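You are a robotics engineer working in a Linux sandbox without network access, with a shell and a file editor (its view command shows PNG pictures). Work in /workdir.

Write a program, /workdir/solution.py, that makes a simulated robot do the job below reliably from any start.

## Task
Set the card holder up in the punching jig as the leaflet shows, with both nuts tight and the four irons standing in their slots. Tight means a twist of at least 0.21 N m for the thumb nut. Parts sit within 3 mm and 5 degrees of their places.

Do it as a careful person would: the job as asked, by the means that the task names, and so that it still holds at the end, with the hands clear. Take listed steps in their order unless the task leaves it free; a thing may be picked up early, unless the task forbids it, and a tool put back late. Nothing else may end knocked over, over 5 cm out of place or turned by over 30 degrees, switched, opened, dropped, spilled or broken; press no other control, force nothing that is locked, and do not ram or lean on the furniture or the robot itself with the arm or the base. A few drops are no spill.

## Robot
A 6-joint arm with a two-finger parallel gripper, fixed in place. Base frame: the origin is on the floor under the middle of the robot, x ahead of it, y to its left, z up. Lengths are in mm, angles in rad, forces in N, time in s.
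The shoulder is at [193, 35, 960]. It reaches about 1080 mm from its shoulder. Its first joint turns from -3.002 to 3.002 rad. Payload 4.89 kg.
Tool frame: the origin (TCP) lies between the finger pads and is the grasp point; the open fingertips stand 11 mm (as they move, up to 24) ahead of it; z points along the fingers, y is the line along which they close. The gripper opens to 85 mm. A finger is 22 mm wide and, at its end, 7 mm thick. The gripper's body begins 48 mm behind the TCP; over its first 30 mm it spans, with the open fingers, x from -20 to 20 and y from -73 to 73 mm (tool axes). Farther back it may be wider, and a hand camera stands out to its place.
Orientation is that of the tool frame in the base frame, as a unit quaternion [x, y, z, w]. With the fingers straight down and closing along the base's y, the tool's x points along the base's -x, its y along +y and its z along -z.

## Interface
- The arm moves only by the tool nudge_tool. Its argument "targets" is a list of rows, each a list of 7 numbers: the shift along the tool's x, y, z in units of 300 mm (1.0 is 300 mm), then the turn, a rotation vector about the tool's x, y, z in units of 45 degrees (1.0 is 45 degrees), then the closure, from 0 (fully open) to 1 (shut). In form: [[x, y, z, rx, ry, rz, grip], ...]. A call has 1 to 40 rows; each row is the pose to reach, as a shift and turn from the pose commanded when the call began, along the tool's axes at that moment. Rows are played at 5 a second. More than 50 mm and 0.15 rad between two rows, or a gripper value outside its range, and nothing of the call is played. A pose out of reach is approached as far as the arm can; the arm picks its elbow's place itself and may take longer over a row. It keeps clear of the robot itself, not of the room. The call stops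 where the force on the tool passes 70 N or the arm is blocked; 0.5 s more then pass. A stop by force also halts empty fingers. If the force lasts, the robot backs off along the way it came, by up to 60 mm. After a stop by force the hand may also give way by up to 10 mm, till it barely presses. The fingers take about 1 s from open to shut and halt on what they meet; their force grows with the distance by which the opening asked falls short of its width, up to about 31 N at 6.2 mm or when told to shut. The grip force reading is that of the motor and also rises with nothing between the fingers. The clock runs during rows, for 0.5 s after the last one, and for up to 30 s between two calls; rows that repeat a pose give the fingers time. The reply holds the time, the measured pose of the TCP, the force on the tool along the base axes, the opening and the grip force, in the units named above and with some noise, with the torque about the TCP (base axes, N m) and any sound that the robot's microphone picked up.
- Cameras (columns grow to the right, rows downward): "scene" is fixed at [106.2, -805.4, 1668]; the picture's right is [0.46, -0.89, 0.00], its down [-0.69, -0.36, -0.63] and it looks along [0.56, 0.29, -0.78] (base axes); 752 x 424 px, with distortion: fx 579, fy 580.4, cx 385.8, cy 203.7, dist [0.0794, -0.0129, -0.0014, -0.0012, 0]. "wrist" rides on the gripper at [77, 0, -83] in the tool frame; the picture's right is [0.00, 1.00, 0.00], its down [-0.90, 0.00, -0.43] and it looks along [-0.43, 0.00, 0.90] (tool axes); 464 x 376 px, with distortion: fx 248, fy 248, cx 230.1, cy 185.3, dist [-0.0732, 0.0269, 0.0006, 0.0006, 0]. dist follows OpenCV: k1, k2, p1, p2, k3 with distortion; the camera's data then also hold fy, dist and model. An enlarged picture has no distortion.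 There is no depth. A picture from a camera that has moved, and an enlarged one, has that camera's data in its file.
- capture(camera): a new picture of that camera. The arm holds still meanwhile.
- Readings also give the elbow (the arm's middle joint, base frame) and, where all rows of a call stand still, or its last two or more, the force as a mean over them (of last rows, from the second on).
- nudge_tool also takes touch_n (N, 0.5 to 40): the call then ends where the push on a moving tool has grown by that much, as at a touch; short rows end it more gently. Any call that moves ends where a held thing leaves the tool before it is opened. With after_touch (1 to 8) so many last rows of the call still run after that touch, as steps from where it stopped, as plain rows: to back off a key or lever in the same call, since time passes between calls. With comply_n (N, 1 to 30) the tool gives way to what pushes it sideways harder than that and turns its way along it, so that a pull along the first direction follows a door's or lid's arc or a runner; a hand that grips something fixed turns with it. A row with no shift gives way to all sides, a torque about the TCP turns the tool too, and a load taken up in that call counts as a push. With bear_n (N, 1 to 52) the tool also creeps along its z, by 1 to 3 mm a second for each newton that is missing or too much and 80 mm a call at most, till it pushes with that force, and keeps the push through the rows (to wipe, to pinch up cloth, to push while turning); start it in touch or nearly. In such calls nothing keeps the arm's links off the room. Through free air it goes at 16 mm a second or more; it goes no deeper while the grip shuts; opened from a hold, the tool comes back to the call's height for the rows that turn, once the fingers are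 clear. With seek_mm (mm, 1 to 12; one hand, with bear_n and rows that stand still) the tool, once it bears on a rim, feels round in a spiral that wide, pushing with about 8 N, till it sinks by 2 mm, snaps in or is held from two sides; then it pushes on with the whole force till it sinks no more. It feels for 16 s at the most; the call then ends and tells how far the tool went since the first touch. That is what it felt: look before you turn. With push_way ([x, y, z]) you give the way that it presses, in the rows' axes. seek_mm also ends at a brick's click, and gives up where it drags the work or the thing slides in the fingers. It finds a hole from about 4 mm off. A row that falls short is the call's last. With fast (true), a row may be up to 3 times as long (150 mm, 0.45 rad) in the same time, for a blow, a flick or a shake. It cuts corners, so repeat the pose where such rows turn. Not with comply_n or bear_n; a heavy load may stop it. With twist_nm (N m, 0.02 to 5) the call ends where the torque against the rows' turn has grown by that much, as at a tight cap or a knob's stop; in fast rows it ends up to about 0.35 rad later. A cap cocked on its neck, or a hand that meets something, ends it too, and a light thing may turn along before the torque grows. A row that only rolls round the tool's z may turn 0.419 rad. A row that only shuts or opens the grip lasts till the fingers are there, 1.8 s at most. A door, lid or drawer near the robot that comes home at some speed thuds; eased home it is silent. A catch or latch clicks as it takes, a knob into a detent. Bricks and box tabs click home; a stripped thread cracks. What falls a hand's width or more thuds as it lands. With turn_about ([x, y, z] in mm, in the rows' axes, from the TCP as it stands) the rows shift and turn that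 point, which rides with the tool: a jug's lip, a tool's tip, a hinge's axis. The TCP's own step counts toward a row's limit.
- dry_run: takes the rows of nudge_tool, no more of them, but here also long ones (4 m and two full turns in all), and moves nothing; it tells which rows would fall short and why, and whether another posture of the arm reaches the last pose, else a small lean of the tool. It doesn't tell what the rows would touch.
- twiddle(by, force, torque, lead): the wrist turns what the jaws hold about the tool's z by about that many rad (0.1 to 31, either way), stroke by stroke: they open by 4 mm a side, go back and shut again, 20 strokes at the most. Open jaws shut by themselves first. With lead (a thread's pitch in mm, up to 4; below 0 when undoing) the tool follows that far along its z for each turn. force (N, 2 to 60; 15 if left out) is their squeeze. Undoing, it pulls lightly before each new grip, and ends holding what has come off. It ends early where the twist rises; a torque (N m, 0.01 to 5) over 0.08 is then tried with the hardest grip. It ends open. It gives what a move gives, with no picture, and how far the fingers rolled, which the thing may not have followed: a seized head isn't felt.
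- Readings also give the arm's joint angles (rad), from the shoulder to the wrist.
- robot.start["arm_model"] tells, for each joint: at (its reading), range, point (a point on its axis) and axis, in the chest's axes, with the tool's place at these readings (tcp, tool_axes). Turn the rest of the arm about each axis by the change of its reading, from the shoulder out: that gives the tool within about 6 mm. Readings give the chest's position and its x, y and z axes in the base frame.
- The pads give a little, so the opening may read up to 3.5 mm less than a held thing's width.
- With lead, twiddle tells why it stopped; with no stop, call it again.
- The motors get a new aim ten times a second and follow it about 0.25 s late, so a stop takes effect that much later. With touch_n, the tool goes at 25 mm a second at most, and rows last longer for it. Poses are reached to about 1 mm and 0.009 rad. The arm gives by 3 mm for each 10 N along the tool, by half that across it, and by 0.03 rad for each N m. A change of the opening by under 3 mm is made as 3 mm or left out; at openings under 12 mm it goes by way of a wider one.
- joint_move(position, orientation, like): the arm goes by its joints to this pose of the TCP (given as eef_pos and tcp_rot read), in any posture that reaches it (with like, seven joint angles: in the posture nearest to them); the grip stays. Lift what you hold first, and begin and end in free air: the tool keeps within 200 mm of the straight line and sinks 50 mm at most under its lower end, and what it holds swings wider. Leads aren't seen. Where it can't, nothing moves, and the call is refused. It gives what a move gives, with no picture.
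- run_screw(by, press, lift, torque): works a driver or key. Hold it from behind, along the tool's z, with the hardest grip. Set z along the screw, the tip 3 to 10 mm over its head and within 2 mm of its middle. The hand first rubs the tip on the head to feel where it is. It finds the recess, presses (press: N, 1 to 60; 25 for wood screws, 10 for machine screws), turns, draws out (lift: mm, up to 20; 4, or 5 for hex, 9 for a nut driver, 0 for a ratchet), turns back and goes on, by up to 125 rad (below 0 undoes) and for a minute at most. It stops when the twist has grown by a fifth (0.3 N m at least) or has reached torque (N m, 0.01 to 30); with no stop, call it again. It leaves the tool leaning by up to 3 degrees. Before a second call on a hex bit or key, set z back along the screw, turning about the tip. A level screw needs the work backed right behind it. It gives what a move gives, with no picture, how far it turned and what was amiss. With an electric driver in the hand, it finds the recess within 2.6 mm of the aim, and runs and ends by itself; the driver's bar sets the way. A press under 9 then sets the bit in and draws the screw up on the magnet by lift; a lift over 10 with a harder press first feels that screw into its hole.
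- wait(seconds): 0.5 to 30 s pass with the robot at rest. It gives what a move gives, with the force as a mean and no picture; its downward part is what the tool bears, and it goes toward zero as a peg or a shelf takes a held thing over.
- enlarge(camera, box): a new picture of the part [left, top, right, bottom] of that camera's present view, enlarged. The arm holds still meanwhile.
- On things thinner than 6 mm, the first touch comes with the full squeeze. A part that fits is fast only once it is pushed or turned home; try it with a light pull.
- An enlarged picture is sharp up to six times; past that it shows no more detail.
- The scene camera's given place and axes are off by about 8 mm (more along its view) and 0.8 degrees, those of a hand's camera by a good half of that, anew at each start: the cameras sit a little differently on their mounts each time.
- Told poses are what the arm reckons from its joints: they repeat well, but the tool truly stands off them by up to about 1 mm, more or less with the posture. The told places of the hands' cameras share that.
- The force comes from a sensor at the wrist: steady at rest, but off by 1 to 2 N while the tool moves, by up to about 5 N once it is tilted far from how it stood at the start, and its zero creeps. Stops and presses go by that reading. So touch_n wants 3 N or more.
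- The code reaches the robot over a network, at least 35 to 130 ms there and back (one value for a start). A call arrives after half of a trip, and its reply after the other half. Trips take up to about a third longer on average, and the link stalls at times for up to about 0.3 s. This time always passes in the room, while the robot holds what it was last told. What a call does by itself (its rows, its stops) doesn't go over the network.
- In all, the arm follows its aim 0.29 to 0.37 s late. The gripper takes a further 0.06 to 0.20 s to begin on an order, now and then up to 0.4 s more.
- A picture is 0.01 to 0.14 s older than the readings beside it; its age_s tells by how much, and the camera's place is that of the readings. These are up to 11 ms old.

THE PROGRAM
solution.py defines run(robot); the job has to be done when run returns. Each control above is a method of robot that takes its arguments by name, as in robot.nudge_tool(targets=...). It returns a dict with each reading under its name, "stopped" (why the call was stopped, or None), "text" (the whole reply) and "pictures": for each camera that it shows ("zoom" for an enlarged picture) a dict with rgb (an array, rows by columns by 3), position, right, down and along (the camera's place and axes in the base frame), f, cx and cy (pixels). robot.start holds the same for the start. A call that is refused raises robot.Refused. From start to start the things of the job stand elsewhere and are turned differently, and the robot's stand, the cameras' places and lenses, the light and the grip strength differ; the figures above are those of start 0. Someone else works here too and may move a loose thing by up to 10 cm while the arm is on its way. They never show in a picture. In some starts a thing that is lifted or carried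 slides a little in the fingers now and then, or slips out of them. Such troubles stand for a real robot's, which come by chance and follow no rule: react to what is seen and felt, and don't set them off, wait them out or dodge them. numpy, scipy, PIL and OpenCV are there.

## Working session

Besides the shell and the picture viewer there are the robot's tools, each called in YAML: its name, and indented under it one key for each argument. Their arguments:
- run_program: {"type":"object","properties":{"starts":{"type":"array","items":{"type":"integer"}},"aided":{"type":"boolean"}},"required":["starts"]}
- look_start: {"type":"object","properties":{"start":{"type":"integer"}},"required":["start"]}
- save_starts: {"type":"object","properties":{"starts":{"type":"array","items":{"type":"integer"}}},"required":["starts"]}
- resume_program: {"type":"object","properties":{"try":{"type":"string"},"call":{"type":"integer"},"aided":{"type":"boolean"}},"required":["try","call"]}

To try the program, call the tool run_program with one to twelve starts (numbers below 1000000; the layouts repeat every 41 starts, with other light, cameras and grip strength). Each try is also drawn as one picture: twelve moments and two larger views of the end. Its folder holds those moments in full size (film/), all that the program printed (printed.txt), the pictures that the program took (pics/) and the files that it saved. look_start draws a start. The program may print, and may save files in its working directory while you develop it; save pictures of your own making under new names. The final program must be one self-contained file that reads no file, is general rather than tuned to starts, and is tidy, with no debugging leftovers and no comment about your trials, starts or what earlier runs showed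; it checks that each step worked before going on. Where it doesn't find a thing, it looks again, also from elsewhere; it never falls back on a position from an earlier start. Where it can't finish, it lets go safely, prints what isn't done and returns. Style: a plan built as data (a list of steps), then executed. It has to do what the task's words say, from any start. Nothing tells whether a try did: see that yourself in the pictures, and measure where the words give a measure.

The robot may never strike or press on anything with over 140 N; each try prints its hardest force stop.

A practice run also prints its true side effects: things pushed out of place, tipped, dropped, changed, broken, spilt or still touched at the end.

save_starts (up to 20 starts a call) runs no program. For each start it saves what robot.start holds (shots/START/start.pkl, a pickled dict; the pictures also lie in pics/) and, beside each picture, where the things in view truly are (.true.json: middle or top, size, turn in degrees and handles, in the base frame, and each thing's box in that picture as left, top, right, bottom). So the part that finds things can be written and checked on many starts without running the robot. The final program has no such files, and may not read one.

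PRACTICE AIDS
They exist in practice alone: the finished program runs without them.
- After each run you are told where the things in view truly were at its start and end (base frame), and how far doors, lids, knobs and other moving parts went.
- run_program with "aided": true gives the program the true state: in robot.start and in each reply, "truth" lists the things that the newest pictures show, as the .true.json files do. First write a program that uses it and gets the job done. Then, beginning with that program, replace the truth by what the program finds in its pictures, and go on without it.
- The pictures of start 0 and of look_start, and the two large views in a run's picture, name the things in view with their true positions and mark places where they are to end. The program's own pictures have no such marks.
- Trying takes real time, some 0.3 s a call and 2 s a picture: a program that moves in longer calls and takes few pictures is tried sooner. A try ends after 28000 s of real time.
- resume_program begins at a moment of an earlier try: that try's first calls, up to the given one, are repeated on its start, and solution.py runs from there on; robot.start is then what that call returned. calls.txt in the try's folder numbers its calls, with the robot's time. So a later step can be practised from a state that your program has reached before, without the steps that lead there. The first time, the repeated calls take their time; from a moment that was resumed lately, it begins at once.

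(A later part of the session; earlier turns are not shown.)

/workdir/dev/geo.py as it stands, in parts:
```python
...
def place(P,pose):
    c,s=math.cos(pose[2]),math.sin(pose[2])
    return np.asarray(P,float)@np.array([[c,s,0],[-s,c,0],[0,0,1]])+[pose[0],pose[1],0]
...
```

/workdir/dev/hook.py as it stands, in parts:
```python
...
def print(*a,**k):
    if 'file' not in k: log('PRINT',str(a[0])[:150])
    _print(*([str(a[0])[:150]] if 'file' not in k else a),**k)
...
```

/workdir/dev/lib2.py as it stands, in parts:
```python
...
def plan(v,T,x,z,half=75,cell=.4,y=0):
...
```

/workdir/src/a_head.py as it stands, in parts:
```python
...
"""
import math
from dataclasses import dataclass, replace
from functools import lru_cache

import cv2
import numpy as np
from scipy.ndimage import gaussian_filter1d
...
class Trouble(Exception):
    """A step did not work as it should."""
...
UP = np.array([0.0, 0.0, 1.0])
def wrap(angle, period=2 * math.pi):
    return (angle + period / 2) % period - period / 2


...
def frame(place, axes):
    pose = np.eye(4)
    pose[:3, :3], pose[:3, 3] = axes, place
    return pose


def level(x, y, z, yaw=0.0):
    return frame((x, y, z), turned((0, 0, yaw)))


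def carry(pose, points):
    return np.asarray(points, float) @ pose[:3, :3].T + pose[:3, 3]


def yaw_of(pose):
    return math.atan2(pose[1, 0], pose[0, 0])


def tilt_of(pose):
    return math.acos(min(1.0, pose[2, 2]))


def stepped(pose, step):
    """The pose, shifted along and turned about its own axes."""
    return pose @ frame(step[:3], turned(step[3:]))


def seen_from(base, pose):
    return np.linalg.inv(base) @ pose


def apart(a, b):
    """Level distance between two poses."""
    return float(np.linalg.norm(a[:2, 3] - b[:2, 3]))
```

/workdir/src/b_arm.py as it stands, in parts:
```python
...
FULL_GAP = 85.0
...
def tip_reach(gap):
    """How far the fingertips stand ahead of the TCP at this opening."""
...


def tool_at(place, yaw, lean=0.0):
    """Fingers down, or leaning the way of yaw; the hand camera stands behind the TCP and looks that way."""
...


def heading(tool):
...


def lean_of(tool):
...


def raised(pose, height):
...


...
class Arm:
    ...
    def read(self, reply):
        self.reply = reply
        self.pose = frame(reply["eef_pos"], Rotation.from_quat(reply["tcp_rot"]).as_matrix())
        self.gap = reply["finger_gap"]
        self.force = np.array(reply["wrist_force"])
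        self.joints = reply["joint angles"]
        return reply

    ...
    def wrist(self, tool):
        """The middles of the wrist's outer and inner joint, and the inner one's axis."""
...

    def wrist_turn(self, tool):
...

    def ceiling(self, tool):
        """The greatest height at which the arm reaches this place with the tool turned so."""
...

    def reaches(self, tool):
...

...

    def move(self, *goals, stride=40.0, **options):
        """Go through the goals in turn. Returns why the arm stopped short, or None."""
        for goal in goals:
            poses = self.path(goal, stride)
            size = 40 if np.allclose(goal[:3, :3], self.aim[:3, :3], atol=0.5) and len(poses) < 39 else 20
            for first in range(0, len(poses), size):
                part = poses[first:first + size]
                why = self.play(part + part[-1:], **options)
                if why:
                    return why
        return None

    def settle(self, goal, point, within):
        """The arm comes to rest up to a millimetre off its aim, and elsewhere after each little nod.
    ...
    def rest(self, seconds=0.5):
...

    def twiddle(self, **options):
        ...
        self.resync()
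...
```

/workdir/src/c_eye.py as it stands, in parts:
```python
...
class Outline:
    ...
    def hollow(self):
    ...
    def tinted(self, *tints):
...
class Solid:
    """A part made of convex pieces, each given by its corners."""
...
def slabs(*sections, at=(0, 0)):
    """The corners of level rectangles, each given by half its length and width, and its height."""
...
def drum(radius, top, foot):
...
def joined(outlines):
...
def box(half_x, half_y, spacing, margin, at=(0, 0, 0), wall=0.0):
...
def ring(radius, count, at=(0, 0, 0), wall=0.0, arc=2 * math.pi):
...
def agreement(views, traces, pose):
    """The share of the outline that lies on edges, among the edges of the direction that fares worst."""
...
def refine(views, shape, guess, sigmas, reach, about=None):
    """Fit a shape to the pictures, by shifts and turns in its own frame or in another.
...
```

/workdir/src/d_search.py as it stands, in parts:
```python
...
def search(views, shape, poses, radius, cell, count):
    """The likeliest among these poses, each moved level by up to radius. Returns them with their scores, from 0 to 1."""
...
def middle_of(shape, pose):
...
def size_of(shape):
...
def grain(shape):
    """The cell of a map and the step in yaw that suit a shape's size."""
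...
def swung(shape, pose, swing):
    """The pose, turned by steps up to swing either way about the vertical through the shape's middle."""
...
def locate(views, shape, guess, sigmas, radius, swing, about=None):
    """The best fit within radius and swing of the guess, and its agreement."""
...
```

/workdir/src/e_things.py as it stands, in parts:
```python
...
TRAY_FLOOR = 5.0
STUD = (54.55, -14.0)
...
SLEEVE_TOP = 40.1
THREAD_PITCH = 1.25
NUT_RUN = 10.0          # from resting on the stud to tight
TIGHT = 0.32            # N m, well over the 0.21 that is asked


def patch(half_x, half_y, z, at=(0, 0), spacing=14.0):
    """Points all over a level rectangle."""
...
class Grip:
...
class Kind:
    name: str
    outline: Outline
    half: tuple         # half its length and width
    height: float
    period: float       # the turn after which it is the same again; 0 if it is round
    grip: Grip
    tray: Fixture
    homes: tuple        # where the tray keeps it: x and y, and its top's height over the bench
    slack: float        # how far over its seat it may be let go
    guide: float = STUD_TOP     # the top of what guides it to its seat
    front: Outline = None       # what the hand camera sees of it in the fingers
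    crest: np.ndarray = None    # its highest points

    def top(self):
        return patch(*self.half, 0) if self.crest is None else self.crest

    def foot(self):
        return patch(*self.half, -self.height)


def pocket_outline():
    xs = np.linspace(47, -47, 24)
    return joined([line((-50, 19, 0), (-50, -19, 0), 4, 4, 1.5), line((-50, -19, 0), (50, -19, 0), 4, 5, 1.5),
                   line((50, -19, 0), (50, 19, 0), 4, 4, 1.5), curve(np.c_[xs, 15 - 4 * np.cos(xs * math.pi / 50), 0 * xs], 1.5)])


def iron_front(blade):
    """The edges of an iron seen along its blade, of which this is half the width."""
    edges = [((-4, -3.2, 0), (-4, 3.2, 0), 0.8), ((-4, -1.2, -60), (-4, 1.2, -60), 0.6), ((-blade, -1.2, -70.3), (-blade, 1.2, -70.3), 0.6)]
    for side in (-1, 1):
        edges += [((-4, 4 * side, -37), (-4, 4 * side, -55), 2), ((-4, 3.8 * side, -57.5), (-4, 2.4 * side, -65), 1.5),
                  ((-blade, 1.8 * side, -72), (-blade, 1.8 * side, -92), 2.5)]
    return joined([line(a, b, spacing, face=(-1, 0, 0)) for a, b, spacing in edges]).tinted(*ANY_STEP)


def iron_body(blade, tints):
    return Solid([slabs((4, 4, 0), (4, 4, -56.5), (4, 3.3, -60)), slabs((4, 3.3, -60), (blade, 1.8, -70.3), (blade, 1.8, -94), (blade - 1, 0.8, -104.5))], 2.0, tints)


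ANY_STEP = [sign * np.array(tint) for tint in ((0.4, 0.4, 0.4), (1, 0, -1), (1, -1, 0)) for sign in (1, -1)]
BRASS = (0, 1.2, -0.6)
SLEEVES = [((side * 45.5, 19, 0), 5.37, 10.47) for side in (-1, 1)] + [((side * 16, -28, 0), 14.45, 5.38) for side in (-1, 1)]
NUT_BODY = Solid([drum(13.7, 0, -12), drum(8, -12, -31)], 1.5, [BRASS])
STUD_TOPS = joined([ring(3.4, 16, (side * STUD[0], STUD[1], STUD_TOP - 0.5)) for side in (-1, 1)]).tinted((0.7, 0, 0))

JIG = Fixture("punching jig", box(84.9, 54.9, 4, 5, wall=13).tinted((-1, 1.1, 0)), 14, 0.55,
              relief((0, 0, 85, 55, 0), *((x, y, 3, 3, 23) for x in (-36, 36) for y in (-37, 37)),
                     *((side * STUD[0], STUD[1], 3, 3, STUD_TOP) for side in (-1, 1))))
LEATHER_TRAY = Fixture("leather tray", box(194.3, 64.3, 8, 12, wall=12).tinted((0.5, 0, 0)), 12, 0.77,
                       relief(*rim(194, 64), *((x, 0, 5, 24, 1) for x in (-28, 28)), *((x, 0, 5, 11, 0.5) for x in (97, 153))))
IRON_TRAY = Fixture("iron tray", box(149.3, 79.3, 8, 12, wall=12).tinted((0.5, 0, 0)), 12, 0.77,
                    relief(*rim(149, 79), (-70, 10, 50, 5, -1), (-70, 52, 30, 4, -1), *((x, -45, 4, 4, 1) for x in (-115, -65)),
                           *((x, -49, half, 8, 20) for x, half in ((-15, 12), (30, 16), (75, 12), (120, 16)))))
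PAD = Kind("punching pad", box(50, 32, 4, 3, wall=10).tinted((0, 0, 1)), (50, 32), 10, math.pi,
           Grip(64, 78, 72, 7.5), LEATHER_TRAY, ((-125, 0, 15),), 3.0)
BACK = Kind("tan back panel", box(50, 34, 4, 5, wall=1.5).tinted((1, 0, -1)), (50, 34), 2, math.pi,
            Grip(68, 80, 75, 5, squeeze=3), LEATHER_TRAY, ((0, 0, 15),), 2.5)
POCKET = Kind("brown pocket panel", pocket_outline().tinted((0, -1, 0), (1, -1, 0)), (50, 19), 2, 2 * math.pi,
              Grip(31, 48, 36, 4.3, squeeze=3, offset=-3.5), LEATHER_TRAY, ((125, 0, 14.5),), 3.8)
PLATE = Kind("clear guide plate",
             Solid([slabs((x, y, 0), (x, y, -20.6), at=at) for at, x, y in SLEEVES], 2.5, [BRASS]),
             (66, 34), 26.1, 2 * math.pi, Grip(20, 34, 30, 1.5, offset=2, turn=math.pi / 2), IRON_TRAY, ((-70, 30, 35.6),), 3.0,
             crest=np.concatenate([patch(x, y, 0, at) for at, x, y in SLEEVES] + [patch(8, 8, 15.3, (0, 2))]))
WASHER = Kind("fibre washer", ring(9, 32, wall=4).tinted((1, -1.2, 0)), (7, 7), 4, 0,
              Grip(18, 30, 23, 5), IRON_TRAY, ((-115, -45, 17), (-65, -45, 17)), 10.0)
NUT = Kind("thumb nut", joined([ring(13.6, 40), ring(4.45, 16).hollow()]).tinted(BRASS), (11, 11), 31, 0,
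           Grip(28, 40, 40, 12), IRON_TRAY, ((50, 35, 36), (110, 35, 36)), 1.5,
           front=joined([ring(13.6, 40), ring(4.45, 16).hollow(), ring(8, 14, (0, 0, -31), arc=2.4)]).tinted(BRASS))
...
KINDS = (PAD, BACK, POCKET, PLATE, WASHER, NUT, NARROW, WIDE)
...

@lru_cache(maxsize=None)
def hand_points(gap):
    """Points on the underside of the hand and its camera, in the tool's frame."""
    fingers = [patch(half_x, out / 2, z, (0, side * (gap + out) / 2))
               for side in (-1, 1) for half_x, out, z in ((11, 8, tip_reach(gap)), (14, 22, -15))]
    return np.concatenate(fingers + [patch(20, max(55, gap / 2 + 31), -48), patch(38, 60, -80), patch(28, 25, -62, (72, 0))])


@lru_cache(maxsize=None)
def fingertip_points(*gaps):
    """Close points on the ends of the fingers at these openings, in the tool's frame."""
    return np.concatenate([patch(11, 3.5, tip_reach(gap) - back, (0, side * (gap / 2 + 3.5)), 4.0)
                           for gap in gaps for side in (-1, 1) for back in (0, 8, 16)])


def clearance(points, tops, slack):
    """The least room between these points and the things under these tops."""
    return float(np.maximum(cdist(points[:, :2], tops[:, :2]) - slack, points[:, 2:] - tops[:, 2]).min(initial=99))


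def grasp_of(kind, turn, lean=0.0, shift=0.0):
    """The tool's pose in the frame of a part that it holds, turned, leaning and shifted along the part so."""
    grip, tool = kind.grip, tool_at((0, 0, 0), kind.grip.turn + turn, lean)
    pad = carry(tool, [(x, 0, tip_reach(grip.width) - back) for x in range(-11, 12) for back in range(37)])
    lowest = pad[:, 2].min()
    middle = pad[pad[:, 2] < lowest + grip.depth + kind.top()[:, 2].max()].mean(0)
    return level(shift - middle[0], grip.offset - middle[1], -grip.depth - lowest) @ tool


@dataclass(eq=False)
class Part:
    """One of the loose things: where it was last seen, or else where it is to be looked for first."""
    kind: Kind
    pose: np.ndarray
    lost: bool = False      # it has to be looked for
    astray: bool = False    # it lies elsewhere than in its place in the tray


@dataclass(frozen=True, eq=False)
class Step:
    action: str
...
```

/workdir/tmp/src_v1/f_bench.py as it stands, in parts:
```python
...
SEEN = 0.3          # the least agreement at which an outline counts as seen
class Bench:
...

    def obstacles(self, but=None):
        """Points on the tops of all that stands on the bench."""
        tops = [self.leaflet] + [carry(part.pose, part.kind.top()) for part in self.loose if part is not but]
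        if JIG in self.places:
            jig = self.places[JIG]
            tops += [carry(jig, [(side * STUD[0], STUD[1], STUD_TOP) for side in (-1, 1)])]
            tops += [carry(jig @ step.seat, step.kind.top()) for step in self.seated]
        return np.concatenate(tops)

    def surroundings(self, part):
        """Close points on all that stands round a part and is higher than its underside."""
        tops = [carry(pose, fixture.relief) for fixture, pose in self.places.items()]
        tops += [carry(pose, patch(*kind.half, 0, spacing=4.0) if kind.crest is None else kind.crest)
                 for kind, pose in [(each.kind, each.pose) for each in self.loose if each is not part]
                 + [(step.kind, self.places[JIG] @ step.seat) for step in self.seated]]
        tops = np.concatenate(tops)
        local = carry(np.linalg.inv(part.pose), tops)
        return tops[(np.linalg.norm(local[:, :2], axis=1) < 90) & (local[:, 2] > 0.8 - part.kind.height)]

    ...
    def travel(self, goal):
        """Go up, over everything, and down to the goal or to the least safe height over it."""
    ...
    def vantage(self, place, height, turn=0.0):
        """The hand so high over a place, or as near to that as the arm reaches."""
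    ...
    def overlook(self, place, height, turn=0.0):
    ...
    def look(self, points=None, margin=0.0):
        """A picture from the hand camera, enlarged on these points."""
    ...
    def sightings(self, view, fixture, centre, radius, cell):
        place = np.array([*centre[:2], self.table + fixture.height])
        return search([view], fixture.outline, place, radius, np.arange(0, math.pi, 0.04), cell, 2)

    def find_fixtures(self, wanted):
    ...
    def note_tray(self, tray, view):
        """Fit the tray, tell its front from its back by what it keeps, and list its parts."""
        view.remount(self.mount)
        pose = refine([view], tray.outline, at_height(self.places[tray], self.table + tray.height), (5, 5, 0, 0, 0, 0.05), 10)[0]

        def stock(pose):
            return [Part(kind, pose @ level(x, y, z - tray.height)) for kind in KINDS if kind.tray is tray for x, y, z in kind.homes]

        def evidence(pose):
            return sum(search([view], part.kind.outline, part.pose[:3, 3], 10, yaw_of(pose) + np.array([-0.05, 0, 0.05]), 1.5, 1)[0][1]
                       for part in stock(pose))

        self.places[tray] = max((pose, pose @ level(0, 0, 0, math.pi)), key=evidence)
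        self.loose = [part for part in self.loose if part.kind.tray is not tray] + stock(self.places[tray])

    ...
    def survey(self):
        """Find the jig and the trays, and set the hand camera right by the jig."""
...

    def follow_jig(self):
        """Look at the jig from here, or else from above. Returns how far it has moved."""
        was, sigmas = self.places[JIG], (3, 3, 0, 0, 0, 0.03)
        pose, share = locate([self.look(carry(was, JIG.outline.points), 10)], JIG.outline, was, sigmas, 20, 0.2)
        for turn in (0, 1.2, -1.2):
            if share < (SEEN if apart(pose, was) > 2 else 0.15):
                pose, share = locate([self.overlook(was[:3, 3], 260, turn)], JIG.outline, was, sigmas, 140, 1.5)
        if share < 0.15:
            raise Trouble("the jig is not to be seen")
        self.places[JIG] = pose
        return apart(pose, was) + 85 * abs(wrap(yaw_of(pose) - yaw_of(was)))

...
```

```bash
cd /workdir; python3 - <<'E'
def cut(s,a,b,new):
    i=s.index(a); j=s.index(b,i) if b else len(s); return s[:i]+new+s[j:]
f='src/e_things.py'; s=open(f).read()
s=s.replace('''NUT_RUN = 10.0          # from resting on the stud to tight
TIGHT = 0.32            # N m, well over the 0.21 that is asked
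''','''NUT_TOP = 54.8
NUT_RUN = 8.0           # from resting on the stud to tight
TIGHT = 0.3             # N m that the nuts are given
TIGHT_ENOUGH = 0.245    # N m that will do where the fingers slip first; 0.21 is asked
''')
s=cut(s,'    crest: np.ndarray = None','def pocket_outline','''    crest: np.ndarray = None    # its highest points
    body: Solid = None          # all of it, if it can fall over
    falls: tuple = ()           # the tilts and rolls at which it then lies
    neck: float = 0.0           # how far under its top it is then gripped

    def top(self):
        return patch(*self.half, 0) if self.crest is None else self.crest

    def hull(self):
        return np.concatenate([self.top(), patch(*self.half, -self.height)])

    def is_iron(self):
        return self.height > 100

    def shape(self, pose):
        """What is to be seen of it from above when it lies so."""
        return self.body if fallen(pose) else self.outline

    def resting(self, tilt=0.0, roll=0.0):
        """Its pose from the spot under its middle, with its foot the way of x if it is tilted."""
        pose = stepped(np.eye(4), (0, 0, 0, 0, -tilt, 0)) @ level(0, 0, self.height / 2, roll)
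        return raised(pose, -carry(pose, self.body.points if self.body else self.hull())[:, 2].min())


def fallen(pose):
    return tilt_of(pose) > 0.5


''')
s=cut(s,'def iron_body','ANY_STEP =','''def iron_body(blade):
    return Solid([slabs((4, 4, 0), (4, 4, -56.5), (4, 3.3, -60.5)),
                  slabs((4, 3.3, -60.5), (blade, 1.8, -70.3), (blade, 1.8, -94), (blade - 0.5, 0.5, -104.5))], 2.0, ANY_STEP)


def iron(name, blade, tints, places):
    return Kind(name, box(4, 4, 0.9, 0.8).tinted(*tints), (blade, 4), 105, math.pi,
                Grip(8, 26, 20, 26), IRON_TRAY, tuple((x, -49, 110) for x in places), 4.5, SLEEVE_TOP, iron_front(blade),
                body=iron_body(blade), falls=((math.pi / 2, 0), (math.pi / 2, math.pi / 2)), neck=22)


''')
s=s.replace("NUT_BODY = Solid([drum(13.7, 0, -12), drum(8, -12, -31)], 1.5, [BRASS])\n","")
s=cut(s,'           Grip(28, 40, 40, 12)','KINDS =','''           Grip(28, 40, 40, 12), IRON_TRAY, ((50, 35, 36), (110, 35, 36)), 2.5,
           front=joined([ring(13.6, 40), ring(4.45, 16).hollow(), ring(8, 14, (0, 0, -31), arc=2.4)]).tinted(BRASS),
           body=Solid([drum(13.7, 0, -12), drum(8, -12, -31)], 1.5, [BRASS]), falls=((1.28, 0), (math.pi, 0)), neck=6)
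NARROW = iron("narrow stitching iron", 7, [(0, 0, 0.7)], (-15, 75))
WIDE = iron("wide stitching iron", 11, [(-1, 0, 1), (-0.5, 0, 0)], (30, 120))
''')
s=cut(s,'    """Points on the underside of the hand','@lru_cache(maxsize=None)\ndef fingertip','''    """Points on the hand and its camera, in the tool's frame."""
    fingers = [patch(half_x, out / 2, z, (0, side * (gap + out) / 2))
               for side in (-1, 1) for half_x, out, z in ((11, 8, tip_reach(gap)), (11, 10, 3), (14, 22, -15), (14, 26, -32))]
    body = [patch(*section) for section in ((20, max(55, gap / 2 + 31), -48), (38, 60, -80), (42, 45, -115), (42, 42, -150))]
    return np.concatenate(fingers + body + [patch(28, 25, z, (72, 0)) for z in (-62, -100)])


''')
s=s.replace("for back in (0, 8, 16)])","for back in (0, 8, 16, 24)])")
s=cut(s,'def grasp_of',None,'''@lru_cache(maxsize=None)
def pinch(width, lean, below, above):
    """The leaning tool's pose when its pads reach so far below the origin, and are centred on it up to so far above."""
    tool = tool_at((0, 0, 0), 0, lean)
    pad = carry(tool, [(x, 0, tip_reach(width) - back) for x in range(-11, 12) for back in range(37)])
    lowest = pad[:, 2].min()
    return level(-pad[pad[:, 2] < lowest + below + above, 0].mean(), 0, -below - lowest) @ tool


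def grasp_of(kind, turn=0.0, lean=0.0, shift=0.0):
    """The tool's pose in the frame of an upright part, turned, leaning and shifted along the part so."""
    grip = kind.grip
    return level(shift, grip.offset, 0, grip.turn + turn) @ pinch(grip.width, lean, grip.depth, kind.top()[:, 2].max())


@dataclass(eq=False)
class Part:
    """One of the loose things."""
    kind: Kind
    home: np.ndarray                # its place in the tray
    pose: np.ndarray                # where it was last seen or let go
    astray: bool = False            # it lies elsewhere than at home
    lost_near: np.ndarray = None    # where it went missing, as long as it has to be looked for

    def grasp(self, turn, lean, shift):
        """The tool's pose for taking it."""
        kind, tilt, foot = self.kind, tilt_of(self.pose), -self.pose[:3, 2]
        if not fallen(self.pose):
            return self.pose @ grasp_of(kind, turn, lean, shift)
        neck = carry(self.pose, (0, 0, -kind.neck - shift))
        girth = kind.grip.width / 2 * math.sin(tilt) + kind.neck * max(0.0, -math.cos(tilt))
        return level(*neck, math.atan2(foot[1], foot[0]) + turn) @ pinch(kind.grip.width, lean, min(girth - 1.3, 8), girth)

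    def hold(self, tool):
        """Its pose in the frame of the tool that takes it; a round part counts as turned with the fingers."""
        turn = 0 if self.kind.period else heading(seen_from(self.pose, tool))
        return seen_from(tool, self.pose @ level(0, 0, 0, turn))


@dataclass(frozen=True, eq=False)
class Step:
    action: str
    kind: Kind = None
    seat: np.ndarray = None     # in the jig's frame
    where: str = ""

    def __str__(self):
        return " ".join(filter(None, (self.action, "the", self.where, self.kind.name if self.kind else "bench")))


def on_stud(side, z):
    return level(side * STUD[0], STUD[1], z, math.pi / 2)


SIDES = (("left", -1), ("right", 1))
PLAN = [
    Step("survey"),
    Step("lay", PAD, level(0, 0, 10)),
    Step("lay", BACK, level(0, 0, 12)),
    Step("lay", POCKET, level(0, -15, 14)),
    Step("lay", PLATE, level(0, 0, SLEEVE_TOP)),
    *(Step("lay", WASHER, on_stud(side, 23.5), where) for where, side in SIDES),
    *(Step(action, NUT, on_stud(side, NUT_TOP + rise), where)
      for where, side in SIDES for action, rise in (("start", NUT_RUN), ("screw down", 0))),
    *(Step("tighten", NUT, on_stud(side, NUT_TOP), where) for where, side in SIDES),
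    *(Step("stand", NARROW, level(side * 45.5, 19, 117, math.pi / 2), where) for where, side in SIDES),
    *(Step("stand", WIDE, level(side * 16, -28, 119), where) for where, side in SIDES),
]
''')
open(f,'w').write(s)

f='src/f_bench.py'; s=open(f).read()
s=s.replace("tops = [self.leaflet] + [carry(part.pose, part.kind.top()) for part in self.loose if part is not but]\n        if JIG in self.places:",
"tops = [self.leaflet] + [carry(part.pose, part.kind.hull()) for part in self.loose if part is not but]\n        if JIG in self.places and on_jig:")
s=s.replace("def obstacles(self, but=None):","def obstacles(self, but=None, on_jig=True):")
s=cut(s,'        tops = np.concatenate(tops)\n        local =','    def move(self','''        tops, hull = np.concatenate(tops), carry(part.pose, part.kind.hull())
        under = hull[:, 2].min() - tops[:, 2] if fallen(part.pose) else -part.kind.height - carry(np.linalg.inv(part.pose), tops)[:, 2]
        return tops[(np.linalg.norm(tops[:, :2] - part.pose[:2, 3], axis=1) < 90) & (under < -0.8)]

    def hand(self, tool, gap):
        """Points on the hand, and on the underside of the wrist."""
        outer, inner, across = self.arm.wrist(tool)
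        joints = (outer, inner, inner - self.arm.side * across)
        return np.concatenate([carry(tool, hand_points(gap))] + [patch(45, 45, -60, spacing=30) + joint for joint in joints])

    def safe_height(self, tools):
        """The least height of the TCP at which the hand and its load pass over everything along these poses."""
        load = carry(self.hold, self.held.kind.hull()) if self.held else np.zeros((0, 3))
        tops, height = self.obstacles(), -math.inf
        for tool in (at_height(tool, 0) for tool in tools):
            points = np.concatenate([self.hand(tool, max(self.arm.gap, self.arm.opening)), carry(tool, load)])
            under = np.where(cdist(points[:, :2], tops[:, :2]) < 17, tops[:, 2], -math.inf).max(1, initial=self.table + 34)
            height = max(height, (under + 10 - points[:, 2]).max())
        return height

''')
s=s.replace('''        place = np.array([*centre[:2], self.table + fixture.height])
        return search([view], fixture.outline, place, radius, np.arange(0, math.pi, 0.04), cell, 2)
''','''        poses = [level(*centre, self.table + fixture.height, yaw) for yaw in np.arange(0, math.pi, 0.04)]
        return search([view], fixture.outline, poses, radius, cell, 2)
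''')
s=cut(s,'        def stock(pose):','        self.places[tray] = max(','''        def stock(pose):
            homes = [(kind, pose @ level(x, y, z - tray.height)) for kind in KINDS if kind.tray is tray for x, y, z in kind.homes]
            return [Part(kind, home, home) for kind, home in homes]

        def evidence(pose):
            return sum(search([view], part.kind.outline, swung(part.kind.outline, part.pose, 0.05), 10, 1.5, 1)[0][1] for part in stock(pose))

''')
s=cut(s,'    def follow_jig(self):',None,'''    def follow(self, fixture):
        """Look at the jig or a tray from here, or else from above. Returns its pose, and how far it has moved."""
        was, sigmas = self.places[fixture], (3, 3, 0, 0, 0, 0.03)
        pose, share = locate([self.look(carry(was, fixture.outline.points), 10)], fixture.outline, was, sigmas, 20, 0.2)
        for turn in (0, 1.2, -1.2):
            if share < (SEEN if apart(pose, was) > 2 else 0.15):
                view = self.overlook(was[:3, 3], 260 if fixture is JIG else 310, turn)
                pose, share = locate([view], fixture.outline, was, sigmas, 140, 1.5)
        if share < 0.15:
            raise Trouble(f"the {fixture.name} is not to be seen")
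        return pose, apart(pose, was) + 85 * abs(wrap(yaw_of(pose) - yaw_of(was)))

    def follow_jig(self):
        self.places[JIG], way = self.follow(JIG)
        return way

    def tray_has_moved(self, tray):
        """See whether the tray is still in its place; if not, its parts have gone along."""
        pose, way = self.follow(tray)
        if way > 8:
            shift, self.places[tray] = pose @ np.linalg.inv(self.places[tray]), pose
            for part in self.loose:
                if part.kind.tray is tray:
                    part.home, part.pose = shift @ part.home, part.pose if part.astray else shift @ part.pose
        return way > 8

    # -------- finding what has gone astray

    def study(self, kind, lead):
        """Look at a lead from two sides. Returns the best fit, at any height, and its agreement."""
        shape, views = kind.shape(lead), []
        middle, cell = middle_of(shape, lead), grain(shape)[0]
        for aside in (-35, 35):
            self.travel(self.vantage(middle, middle[2] - self.table + 80 + size_of(shape)) @ level(0, aside, 0))
            views.append(self.look(carry(lead, shape.points), 22))
        floor = carry(lead, kind.hull())[:, 2].min() - self.table
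        rolls = (0, math.pi / 2) if kind.is_iron() and fallen(lead) else (0,)
        poses = [pose for roll in rolls for pose in swung(shape, lead @ level(0, 0, 0, roll), 0.15)]
        leads = [search(views, shape, [raised(pose, rise - floor) for pose in poses], 20, cell, 1)[0] for rise in range(-3, 45, 3)]
        fits = []
        for pose, score in sorted(leads, key=lambda lead: -lead[1])[:3]:
            about = level(*middle_of(shape, pose), math.atan2(pose[1, 2], pose[0, 2]))
            tips = (0.01, 0.15) if fallen(pose) else (0.15, 0.15)
            fits += [refine(views, shape, pose, (4, 4, 4, *tips, 0.06), reach * cell, about) for reach in (2.5, 5) if score > 0.5]
        return max(fits, key=lambda fit: fit[1], default=(lead, 0.0))

    def leads(self, kind, spot, turn):
        """What may be such a part, standing or fallen, in the square of 280 mm round a spot; the likeliest first."""
        self.travel(self.vantage(spot, 240, turn))
        found = []
        for corner in patch(70, 70, self.table, spot[:2], spacing=140):
            view = self.look(patch(75, 75, 12) + corner)
            for fall in kind.falls + ((0, 0),) * (not kind.is_iron()):
                pose = level(*corner) @ raised(kind.resting(*fall), 8)
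                swing = math.pi if 0 < fall[0] < math.pi else kind.period / 2
                found += search([view], kind.shape(pose), swung(kind.shape(pose), pose, swing), 75, grain(kind.shape(pose))[0], 2)
        return [pose for pose, score in sorted(found, key=lambda lead: -lead[1])[:5] if score > 0.55]

    def is_other(self, part, pose):
        """Whether this is where a like part is known to be."""
        others = [each.pose for each in self.loose if each.kind.height == part.kind.height and each is not part]
        others += [self.places[JIG] @ step.seat for step in self.seated if step.kind is part.kind]
        middles = [carry(each, (0, 0, -part.kind.height / 2)) for each in [pose] + others]
        return any(np.linalg.norm((middle - middles[0]) * (1, 1, 0.3)) < 12 for middle in middles[1:]) and not fallen(pose) == part.kind.is_iron()

    def hunt(self, part):
        """Look for a lost part: where it lay last, then all round where it went missing."""
        kind, tried = part.kind, []
        self.arm.opening = FULL_GAP

        def leads():
            if apart(part.pose, part.lost_near) < 40:
                yield part.pose
            for way, out, turn in [(0, 0, 0), *((k * math.pi / 2, 200, 0) for k in range(4)), (0, 0, 1.5)]:
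                yield from self.leads(kind, part.lost_near[:3, 3] + (out * math.cos(way), out * math.sin(way), 0), turn)
            yield part.pose

        for lead in leads():
            hull = carry(lead, kind.hull())
            if self.is_other(part, lead) or any(np.abs(hull - each).max() < 6 for each in tried):
                continue
            tried.append(hull)
            pose, share = self.study(kind, lead)
            if share > 0.45 and not self.is_other(part, pose):
                part.pose, part.lost_near = pose, None
                part.astray = fallen(pose) or np.linalg.norm((pose - part.home)[:3, 3]) > 5
                return
        raise Trouble(f"the {kind.name} is not to be found")
''')
s=s.replace(''' < 12 for middle in middles[1:]) and not fallen(pose) == part.kind.is_iron()''',''' < 12 for middle in middles[1:])''')
open(f,'w').write(s)
E
cat > src/g_work.py <<'E'


# ---------------------------------------------------------------- the work

TRIES = 6
STEEP = 0.55        # a lean beyond this is for parts that have fallen over
PROBES = ((5, 0), (7, 0), (7, 1.4), (7, -1.4), (9, 2.8), (9, -2.8), (9, 4.2), (9, -4.2))    # push, and shift of the aim


class Worker(Bench):
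    """The steps of the plan."""

    # -------- choosing grasps

    def unease(self, tool, gap, tops, sweep=(0,)):
        """Small for an upright pose with room round the hand and with the wrist near its middle."""
        if not self.arm.reaches(raised(tool, 70)) or abs(tool[2, 1]) > 0.45:
            return math.inf
        worst = 0.0
        for each in (tool @ level(0, 0, 0, turn) for turn in sweep):
            points = self.hand(each, gap)
            upper = points[(points - each[:3, 3]) @ each[:3, 2] < -40]
            room = min(clearance(points, tops, 5), upper[:, 2].min() - self.table - 8)
            worst = max(worst, 0.5 * max(0, 16 - room) + 0.2 * self.arm.wrist_turn(each) ** 2)
        return worst + 3 * lean_of(tool) ** 2

    def seats(self, step):
        return [self.places[JIG] @ step.seat @ level(0, 0, 0, turn) for turn in np.arange(0, 6, step.kind.period or math.pi)]

    def spare_seats(self, part):
        """Where the pad lay there is room to put a part down: an iron flat, a nut nearer to upright than it is."""
        kind = part.kind
        spot = self.places[LEATHER_TRAY] @ level(*PAD.homes[0][:2], TRAY_FLOOR - LEATHER_TRAY.height)
        falls = kind.falls if kind.is_iron() else [(1.75 if tilt_of(part.pose) > 2.2 else 0, 0)]
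        rolls = (0, math.pi) if kind.falls and falls[0][0] else (0,)
        return [spot @ level(0, 0, 0, yaw) @ kind.resting(tilt, roll + more)
                for yaw in np.arange(0, 6, math.pi if kind.period else math.pi / 4) for tilt, roll in falls for more in rolls]

    def landing(self, part, seats, hold):
        """The easiest of these seats for a part that is held so, after its unease."""
        def unease(tool):
            steep = lean_of(tool) > STEEP
            sweep = (-1.2, 0, 1.2) if part.kind is NUT and lean_of(tool) < 0.1 else (0,)
            return self.unease(tool, part.kind.grip.release, self.obstacles(but=part, on_jig=steep), sweep)

        return min(((unease(seat @ np.linalg.inv(hold)), seat) for seat in seats), key=lambda pair: pair[0])

    def best_grasp(self, part, seats):
        """The easiest pose of the tool for taking the part to one of these seats, after its unease."""
        kind, grip = part.kind, part.kind.grip
        tops, close_by = self.obstacles(but=part), self.surroundings(part)
        turns = np.arange(0, 6.2, math.pi if kind.period or 0.5 < tilt_of(part.pose) < 2.6 else math.pi / 12)
        shifts = (0, -8, 8, -16, 16) if part.astray and kind.tray is LEATHER_TRAY else (0,)
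        if fallen(part.pose):
            rounds, shifts = [np.arange(-1.05, 0.7, 0.15)], (0, -9, 9, 18) if kind.is_iron() else (0,)
        else:
            rounds = [(-0.45, 0.45)] if part.astray and kind.height < 3 else [(lean,) for lean in (0, 0.12, 0.24, 0.36, 0.48)]
        best, landings = (math.inf, None), {}
        for leans in rounds:
            for lean, turn, shift in product(leans, turns, shifts):
                tool = part.grasp(turn, lean, shift)
                hold = part.hold(tool)
                unease = (self.unease(tool, grip.opening, tops) + 12 * abs(lean) * (not fallen(part.pose)) + 0.1 * abs(shift)
                          + 0.1 * abs(wrap(heading(tool) - heading(self.arm.aim))))
                if part.astray and unease < best[0]:
                    unease += 4 * max(0, 3 - clearance(carry(tool, fingertip_points(grip.opening, grip.width)), close_by, 2))
                if unease < best[0]:
                    key = tuple(hold.round(1).flat)
                    landings[key] = landings.get(key) or self.landing(part, seats, hold)
                    best = min(best, (unease + landings[key][0], tool), key=lambda pair: pair[0])
            if best[0] < 5:
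                break
        return best

    # -------- taking

    def approach(self, part, tool):
        """Hover over the part and see it. Returns the tool's pose for the grasp, or None if the part is no longer there."""
        arm, kind, was = self.arm, part.kind, part.pose
        arm.opening = kind.grip.opening
        if fallen(was):
            self.travel(raised(tool, 35))
            return tool
        hover, over_irons = raised(tool, kind.grip.depth + 32), self.table + 160
        if kind.tray is IRON_TRAY and hover[2, 3] < over_irons - 20 and not part.astray:
            self.travel(at_height(hover, over_irons))
            if self.tray_has_moved(kind.tray):
                return None
        self.travel(hover)
        if arm.aim[2, 3] > hover[2, 3] + 1 and clearance(self.hand(hover, arm.opening), self.obstacles(but=part), 5) > 8:
            self.move(hover, stride=8, touch_n=5)
        view = self.look(carry(was, kind.outline.points), 8)
        pose, share = locate([view], kind.outline, was, (3, 3, 0.4, 0, 0, 0.04 if kind.period else 0), 14, 0.2 if kind.period else 0)
        if share > (SEEN if part.astray else 0.4):
            part.pose = pose
            return pose @ seen_from(was, tool) if apart(pose, was) < 8 else None
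        if part.astray or not self.tray_has_moved(kind.tray):
            part.lost_near = was
        return None

    def descend(self, tool, within, spare=0.0):
        """Bring the open fingers down to this pose, or onto what lies at most so far above it."""
        arm = self.arm
        way = UP - tool[:3, 1] * tool[2, 1]
        over = level(*(way * (arm.aim[2, 3] - tool[2, 3]) / way[2])) @ tool
        self.move(over, stride=10)
        arm.settle(over, (0, 0, 20), within)
        met = arm.move(level(*(way * (spare + 3))) @ tool, stride=4, touch_n=6) if spare else None
        met = met or arm.move(tool, stride=1.5 if spare else 4, touch_n=3 if spare else 6)
        if met and arm.pose[2, 3] > tool[2, 3] + spare:
            raise Trouble("the fingers met something on their way down")

    def grips(self, kind):
        return self.arm.lost_at is None and abs(self.arm.gap - kind.grip.width + 1) < 3.2

    def pick(self, part, tool):
        arm, kind, grip = self.arm, part.kind, part.kind.grip
        part.lost_near = part.pose
        self.descend(tool, 0.6, max(2.5, grip.depth - kind.height + 3) if part.astray else 0)
        arm.lost_at = None
        arm.fingers(max(0.0, grip.width - grip.squeeze))
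        if not self.grips(kind):
            raise Trouble(f"the fingers missed the {kind.name}")
        self.loose.remove(part)
        self.held, self.hold, part.lost_near = part, part.hold(arm.pose), None
        self.move(raised(arm.aim, 32), stride=10)

    def fetch(self, part, step):
        """Take the part. One that has fallen over goes by way of the leather tray if it cannot go straight to its seat."""
        for _ in range(8):
            if part.lost_near is not None:
                self.hunt(part)
                if self.sits(part.pose, step):
                    return
            seats, spare = self.seats(step), self.spare_seats(part)
            unease, tool = self.best_grasp(part, seats)
            relay = fallen(part.pose) and (part.kind is NUT or unease > 16 and apart(part.pose, spare[0]) > 120)
            if relay:
                unease, tool = self.best_grasp(part, spare)
            if tool is None:
                raise Trouble(f"the {part.kind.name} is out of reach")
            tool = self.approach(part, tool)
            if tool is not None:
                self.pick(part, tool)
                if not relay:
                    return
                self.put_down(spare)
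        raise Trouble(f"the {part.kind.name} does not stay in sight")

    # -------- placing

    def see_held(self):
        """Measure how the part sits in the fingers: as it was taken, or else slid down in them."""
        arm, kind, guess = self.arm, self.held.kind, self.arm.pose @ self.hold
        shape = kind.body if lean_of(arm.pose) > STEEP else kind.front or kind.outline
        views = [self.look(carry(guess, shape.points), 8)]
        about = level(*carry(arm.pose, (0, 0, tip_reach(arm.gap) - kind.grip.depth / 2)), heading(arm.pose))
        tip, turn = 0.004 if kind is WASHER else 0.03, 0.03 if kind.period and not kind.front else 0
        pose, share = locate(views, shape, guess, (2, 1, 0.15, tip / 3, tip, turn), 0, 0, about)
        slid, slid_share = refine(views, shape, guess, (0.1, 1, 4, tip / 3, 2 * tip, turn), 4, about)
        ahead = abs((pose - guess)[:3, 3] @ about[:3, 0])
        if slid_share > share + (-0.1 if ahead > 1.4 else 0.2):
            pose, share = slid, slid_share
        if not self.grips(kind) or share < 0.15:
            raise Trouble(f"the {kind.name} is not in the fingers as it should be")
        self.hold = seen_from(arm.pose, pose)

    def lead_in(self, step):
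        """How far over its seat a part first meets its guides."""
        return step.kind.guide + step.kind.height - step.seat[2, 3]

    def bring(self, step):
        """Hold the part just over its guides. Returns the tool's pose that puts it on its seat."""
        arm, lead = self.arm, self.lead_in(step)

        def goal():
            seat, pose = self.landing(self.held, self.seats(step), self.hold)[1], arm.pose @ self.hold
            if tilt_of(pose) < 0.02:
                foot = carry(pose, (0, 0, -step.kind.height))
                pose = level(*(foot + step.kind.height * UP), yaw_of(pose))
            return seat @ np.linalg.inv(pose) @ arm.pose

        for _ in range(4):
            self.travel(raised(goal(), lead + 10))
            if self.follow_jig() < 4 and apart(arm.pose, goal()) < 8:
                break
        else:
            raise Trouble("the jig does not stay in its place")
        if arm.aim[2, 3] > goal()[2, 3] + lead + 25:
            self.see_held()
            self.move(at_height(goal(), arm.aim[2, 3]), stride=10)
            self.move(raised(goal(), lead + 12), stride=5, touch_n=5)
            self.follow_jig()
        self.see_held()
        return goal()

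    def insert(self, step, goal, push):
        """Lower the part onto its guides and down them. Returns how far over its seat it came to rest."""
        arm = self.arm
        mouth = raised(goal, self.lead_in(step) + 4)
        self.move(at_height(goal, max(arm.aim[2, 3], mouth[2, 3])), stride=10)
        if not arm.move(mouth, stride=2.5, touch_n=4):
            arm.settle(mouth, carry(self.hold, (0, 0, -step.kind.height)), 0.22)
            arm.move(raised(goal, -2.5), stride=1.5, touch_n=push)
        if not self.grips(step.kind):
            raise Trouble(f"the {step.kind.name} has left the fingers")
        return arm.pose[2, 3] - goal[2, 3]

    def seat(self, step):
        """Put the held part on its seat. Where it catches, try a little farther ahead or back: that is what the camera tells least well."""
        for push, ahead in PROBES:
            goal = self.bring(step)
            short = self.insert(step, level(ahead * math.cos(heading(goal)), ahead * math.sin(heading(goal)), 0) @ goal, push)
            if short < step.kind.slack:
                return
            self.move(raised(self.arm.aim, max(0, self.lead_in(step) - short) + 8), stride=5)
        raise Trouble(f"the {step.kind.name} does not go onto its seat")

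    def release(self):
        """Open the fingers. Until it is seen again, the part counts as lost."""
        arm, part = self.arm, self.held
        if arm.lost_at is None:
            part.pose = arm.pose @ self.hold
        part.lost_near = part.pose if arm.lost_at is None else arm.lost_at
        self.held = None
        self.loose.insert(0, part)
        arm.fingers(max(part.kind.grip.release, min(FULL_GAP, arm.gap + 4)))
        self.move(raised(arm.aim, part.kind.grip.depth + 32), stride=15)

    def put_down(self, seats):
        arm = self.arm
        goal = self.landing(self.held, seats, self.hold)[1] @ np.linalg.inv(self.hold)
        self.travel(raised(goal, 12))
        if not arm.move(raised(goal, 8), stride=4, touch_n=4):
            arm.move(raised(goal, -4), stride=1.5, touch_n=3)
        self.release()

    def sits(self, pose, step):
        off = seen_from(self.places[JIG] @ step.seat, pose)
        play, twist = (8, 0.25) if step.kind.is_iron() else (2.5, 0.07)
        return (np.linalg.norm(off[:2, 3]) < play and abs(off[2, 3]) < 2.5 and tilt_of(off) < 0.15
                and (not step.kind.period or abs(wrap(yaw_of(off), step.kind.period)) < twist))

    def confirm(self, step):
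        """See that the part sits in its place."""
        kind = step.kind
        if lean_of(self.arm.aim) > STEEP:
            self.travel(self.vantage((self.places[JIG] @ step.seat)[:3, 3], JIG.height + step.seat[2, 3] + 60))
        self.follow_jig()
        seat = self.places[JIG] @ step.seat
        view = self.look(carry(seat, kind.outline.points), 8)
        pose, share = locate([view], kind.outline, seat, (3, 3, 0.6, 0, 0, 0.03 if kind.period else 0), 10, 0)
        if share < SEEN or not self.sits(pose, step):
            raise Trouble(f"the {kind.name} does not sit in its place")

    def lay(self, step):
        part = self.held or next(part for part in self.loose if part.kind is step.kind)
        if not self.held:
            self.fetch(part, step)
        if self.held:
            self.seat(step)
            self.release()
            self.confirm(step)
        self.loose.remove(part)
        self.seated.append(step)

    # -------- the nuts

    def reach_nut(self, step):
        """Put the open fingers round a nut on its stud. Returns how far it stands over its seat."""
        arm, grasp = self.arm, grasp_of(NUT)
        arm.opening = NUT.grip.opening
        seat = self.landing(Part(NUT, step.seat, step.seat), self.seats(step), np.linalg.inv(grasp))[1]
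        hover, was = raised(seat @ grasp, NUT_RUN + 26), self.places[JIG]
        if apart(arm.aim, hover) > 3:
            self.travel(hover)
        else:
            self.move(at_height(arm.aim, hover[2, 3]), hover, stride=15)
        if self.follow_jig() > 8 or apart(arm.aim, hover) > 3:
            raise Trouble("the jig has moved")
        seat = self.places[JIG] @ seen_from(was, seat)
        views = [self.look(carry(seat, NUT.outline.points), 12)]
        pose, share = max((refine(views, NUT.outline, raised(seat, rise), (0.3, 0.3, 4, 0, 0, 0), 3) for rise in (0, NUT_RUN / 2, NUT_RUN)),
                          key=lambda fit: fit[1])
        if share < SEEN:
            raise Trouble("the nut is not on its stud")
        self.descend(at_height(seat, pose[2, 3]) @ grasp, 0.35)
        return pose[2, 3] - seat[2, 3]

    def screw_down(self, step):
        """Turn the nut down its stud until the twist rises."""
        arm, stopped = self.arm, False
        for _ in range(7):
            rise = self.reach_nut(step)
            if rise < (1.5 if stopped else 0.3):
                return
            stopped = arm.twiddle(by=5 * math.pi, force=15, torque=TIGHT, lead=THREAD_PITCH)
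        raise Trouble("the nut does not go down")

    def tighten(self, step):
        """Twist the nut until it answers with the full torque."""
        arm = self.arm
        for _ in range(6):
            if self.reach_nut(step) > 2:
                raise Trouble("the nut stands too high")
            slack = arm.twist
            arm.fingers(0)
            why = arm.play([arm.aim @ level(0, 0, 0, 0.02 * k) for k in range(1, 31)], twist_nm=TIGHT)
            tight = (why and "torque" in why) or abs(arm.twist - slack) > TIGHT_ENOUGH
            arm.fingers(NUT.grip.opening)
            if tight:
                return self.move(raised(arm.aim, 30), stride=15)
        raise Trouble("the nut does not come tight")

    # -------- the plan

    def put_away(self):
        """Put down what the hand holds: an iron in its holder, anything else in the leather tray."""
        self.put_down([self.held.home, self.held.home @ level(0, 0, 0, math.pi)] if self.held.kind.is_iron()
                      else self.spare_seats(replace(self.held, pose=self.held.home)))

    def recover(self, afresh):
        """Get the hand free after a step went wrong; to start afresh, put down what it holds."""
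        arm = self.arm
        if self.held and not self.grips(self.held.kind):
            arm.lost_at = arm.pose if arm.lost_at is None else arm.lost_at
            return self.release()
        if not self.held and arm.opening < arm.gap + 1:
            arm.fingers(min(FULL_GAP, arm.gap + 8))
        arm.move(raised(arm.aim, 40), stride=10)
        if self.held and afresh:
            self.put_away()

    def perform(self, step):
        """Do a step, trying again where it goes wrong. Returns whether it is done."""
        action = {"survey": lambda _: self.survey(), "lay": self.lay, "start": self.lay, "stand": self.lay,
                  "screw down": self.screw_down, "tighten": self.tighten}[step.action]
        for count in range(TRIES):
            try:
                action(step)
                return True
            except (Trouble, self.robot.Refused) as trouble:
                print(f"{step}: {trouble}")
                with suppress(Trouble, self.robot.Refused):
                    self.recover(afresh=count % 2)
        return False

    def withdraw(self):
        arm = self.arm
        with suppress(Trouble, self.robot.Refused):
            if self.held:
                self.put_away()
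        with suppress(self.robot.Refused):
            arm.move(at_height(arm.aim, max(arm.aim[2, 3], min(self.table + 250, arm.ceiling(arm.aim)))), stride=20)


def run(robot):
    worker = Worker(robot)
    for index, step in enumerate(PLAN):
        if not worker.perform(step):
            print("Not done: " + "; ".join(map(str, PLAN[index:])))
            break
    worker.withdraw()
E
python3 - <<'E'
def sub(f,a,b):
    s=open(f).read(); assert a in s,(f,a); open(f,'w').write(s.replace(a,b,1))
sub('/workdir/src/a_head.py','import math\nfrom dataclasses import dataclass, replace\nfrom functools import lru_cache\n','import math\nfrom contextlib import suppress\nfrom dataclasses import dataclass, replace\nfrom functools import lru_cache\nfrom itertools import product\n')
sub('/workdir/src/b_arm.py','        self.force = np.array(reply["wrist_force"])\n','        self.twist = reply["moment"][2]\n')
E
grep -n "arm.rest\|\.force\b" src/*.py; sed -n 1,25p dev/s1.py
```

```text
import pickle,json,glob,time
exec(''.join(open(f).read() for f in sorted(glob.glob('src/[abcd]_*.py'))))
K={'punching jig':(box(84.9,54.9,4,5,wall=13),(-1,1.1,0),764),'leather tray':(box(195,65,8,12,wall=11),(.5,0,0),762),'iron tray':(box(150,80,8,12,wall=11),(.5,0,0),762)}
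for s in range(20):
    st=pickle.load(open(f'shots/{s}/start.pkl','rb'))
    tr={}
    for c in ('scene','wrist'):
        d=json.load(open(f'shots/{s}/pics/000_{c}.true.json')); 
        for t in d['things']: tr[t['name']]=t
    v=View(st['pictures']['scene']); out=''
    t0=time.time()
    for n,(o,tint,z) in K.items():
        f=search([v],o,tint,np.array([550,0,z]),750,np.arange(0,math.pi,0.04),5,2)
        T=tr.get(n)
        e=[np.linalg.norm(p[:2,3]-T['centre'][:2]) if T else -1 for p,_ in f]
        out+=' | %.2f(%3.0f) %.2f(%3.0f)'%(f[0][1],e[0],f[1][1],e[1])
    print(s,out,round(time.time()-t0,1))
```

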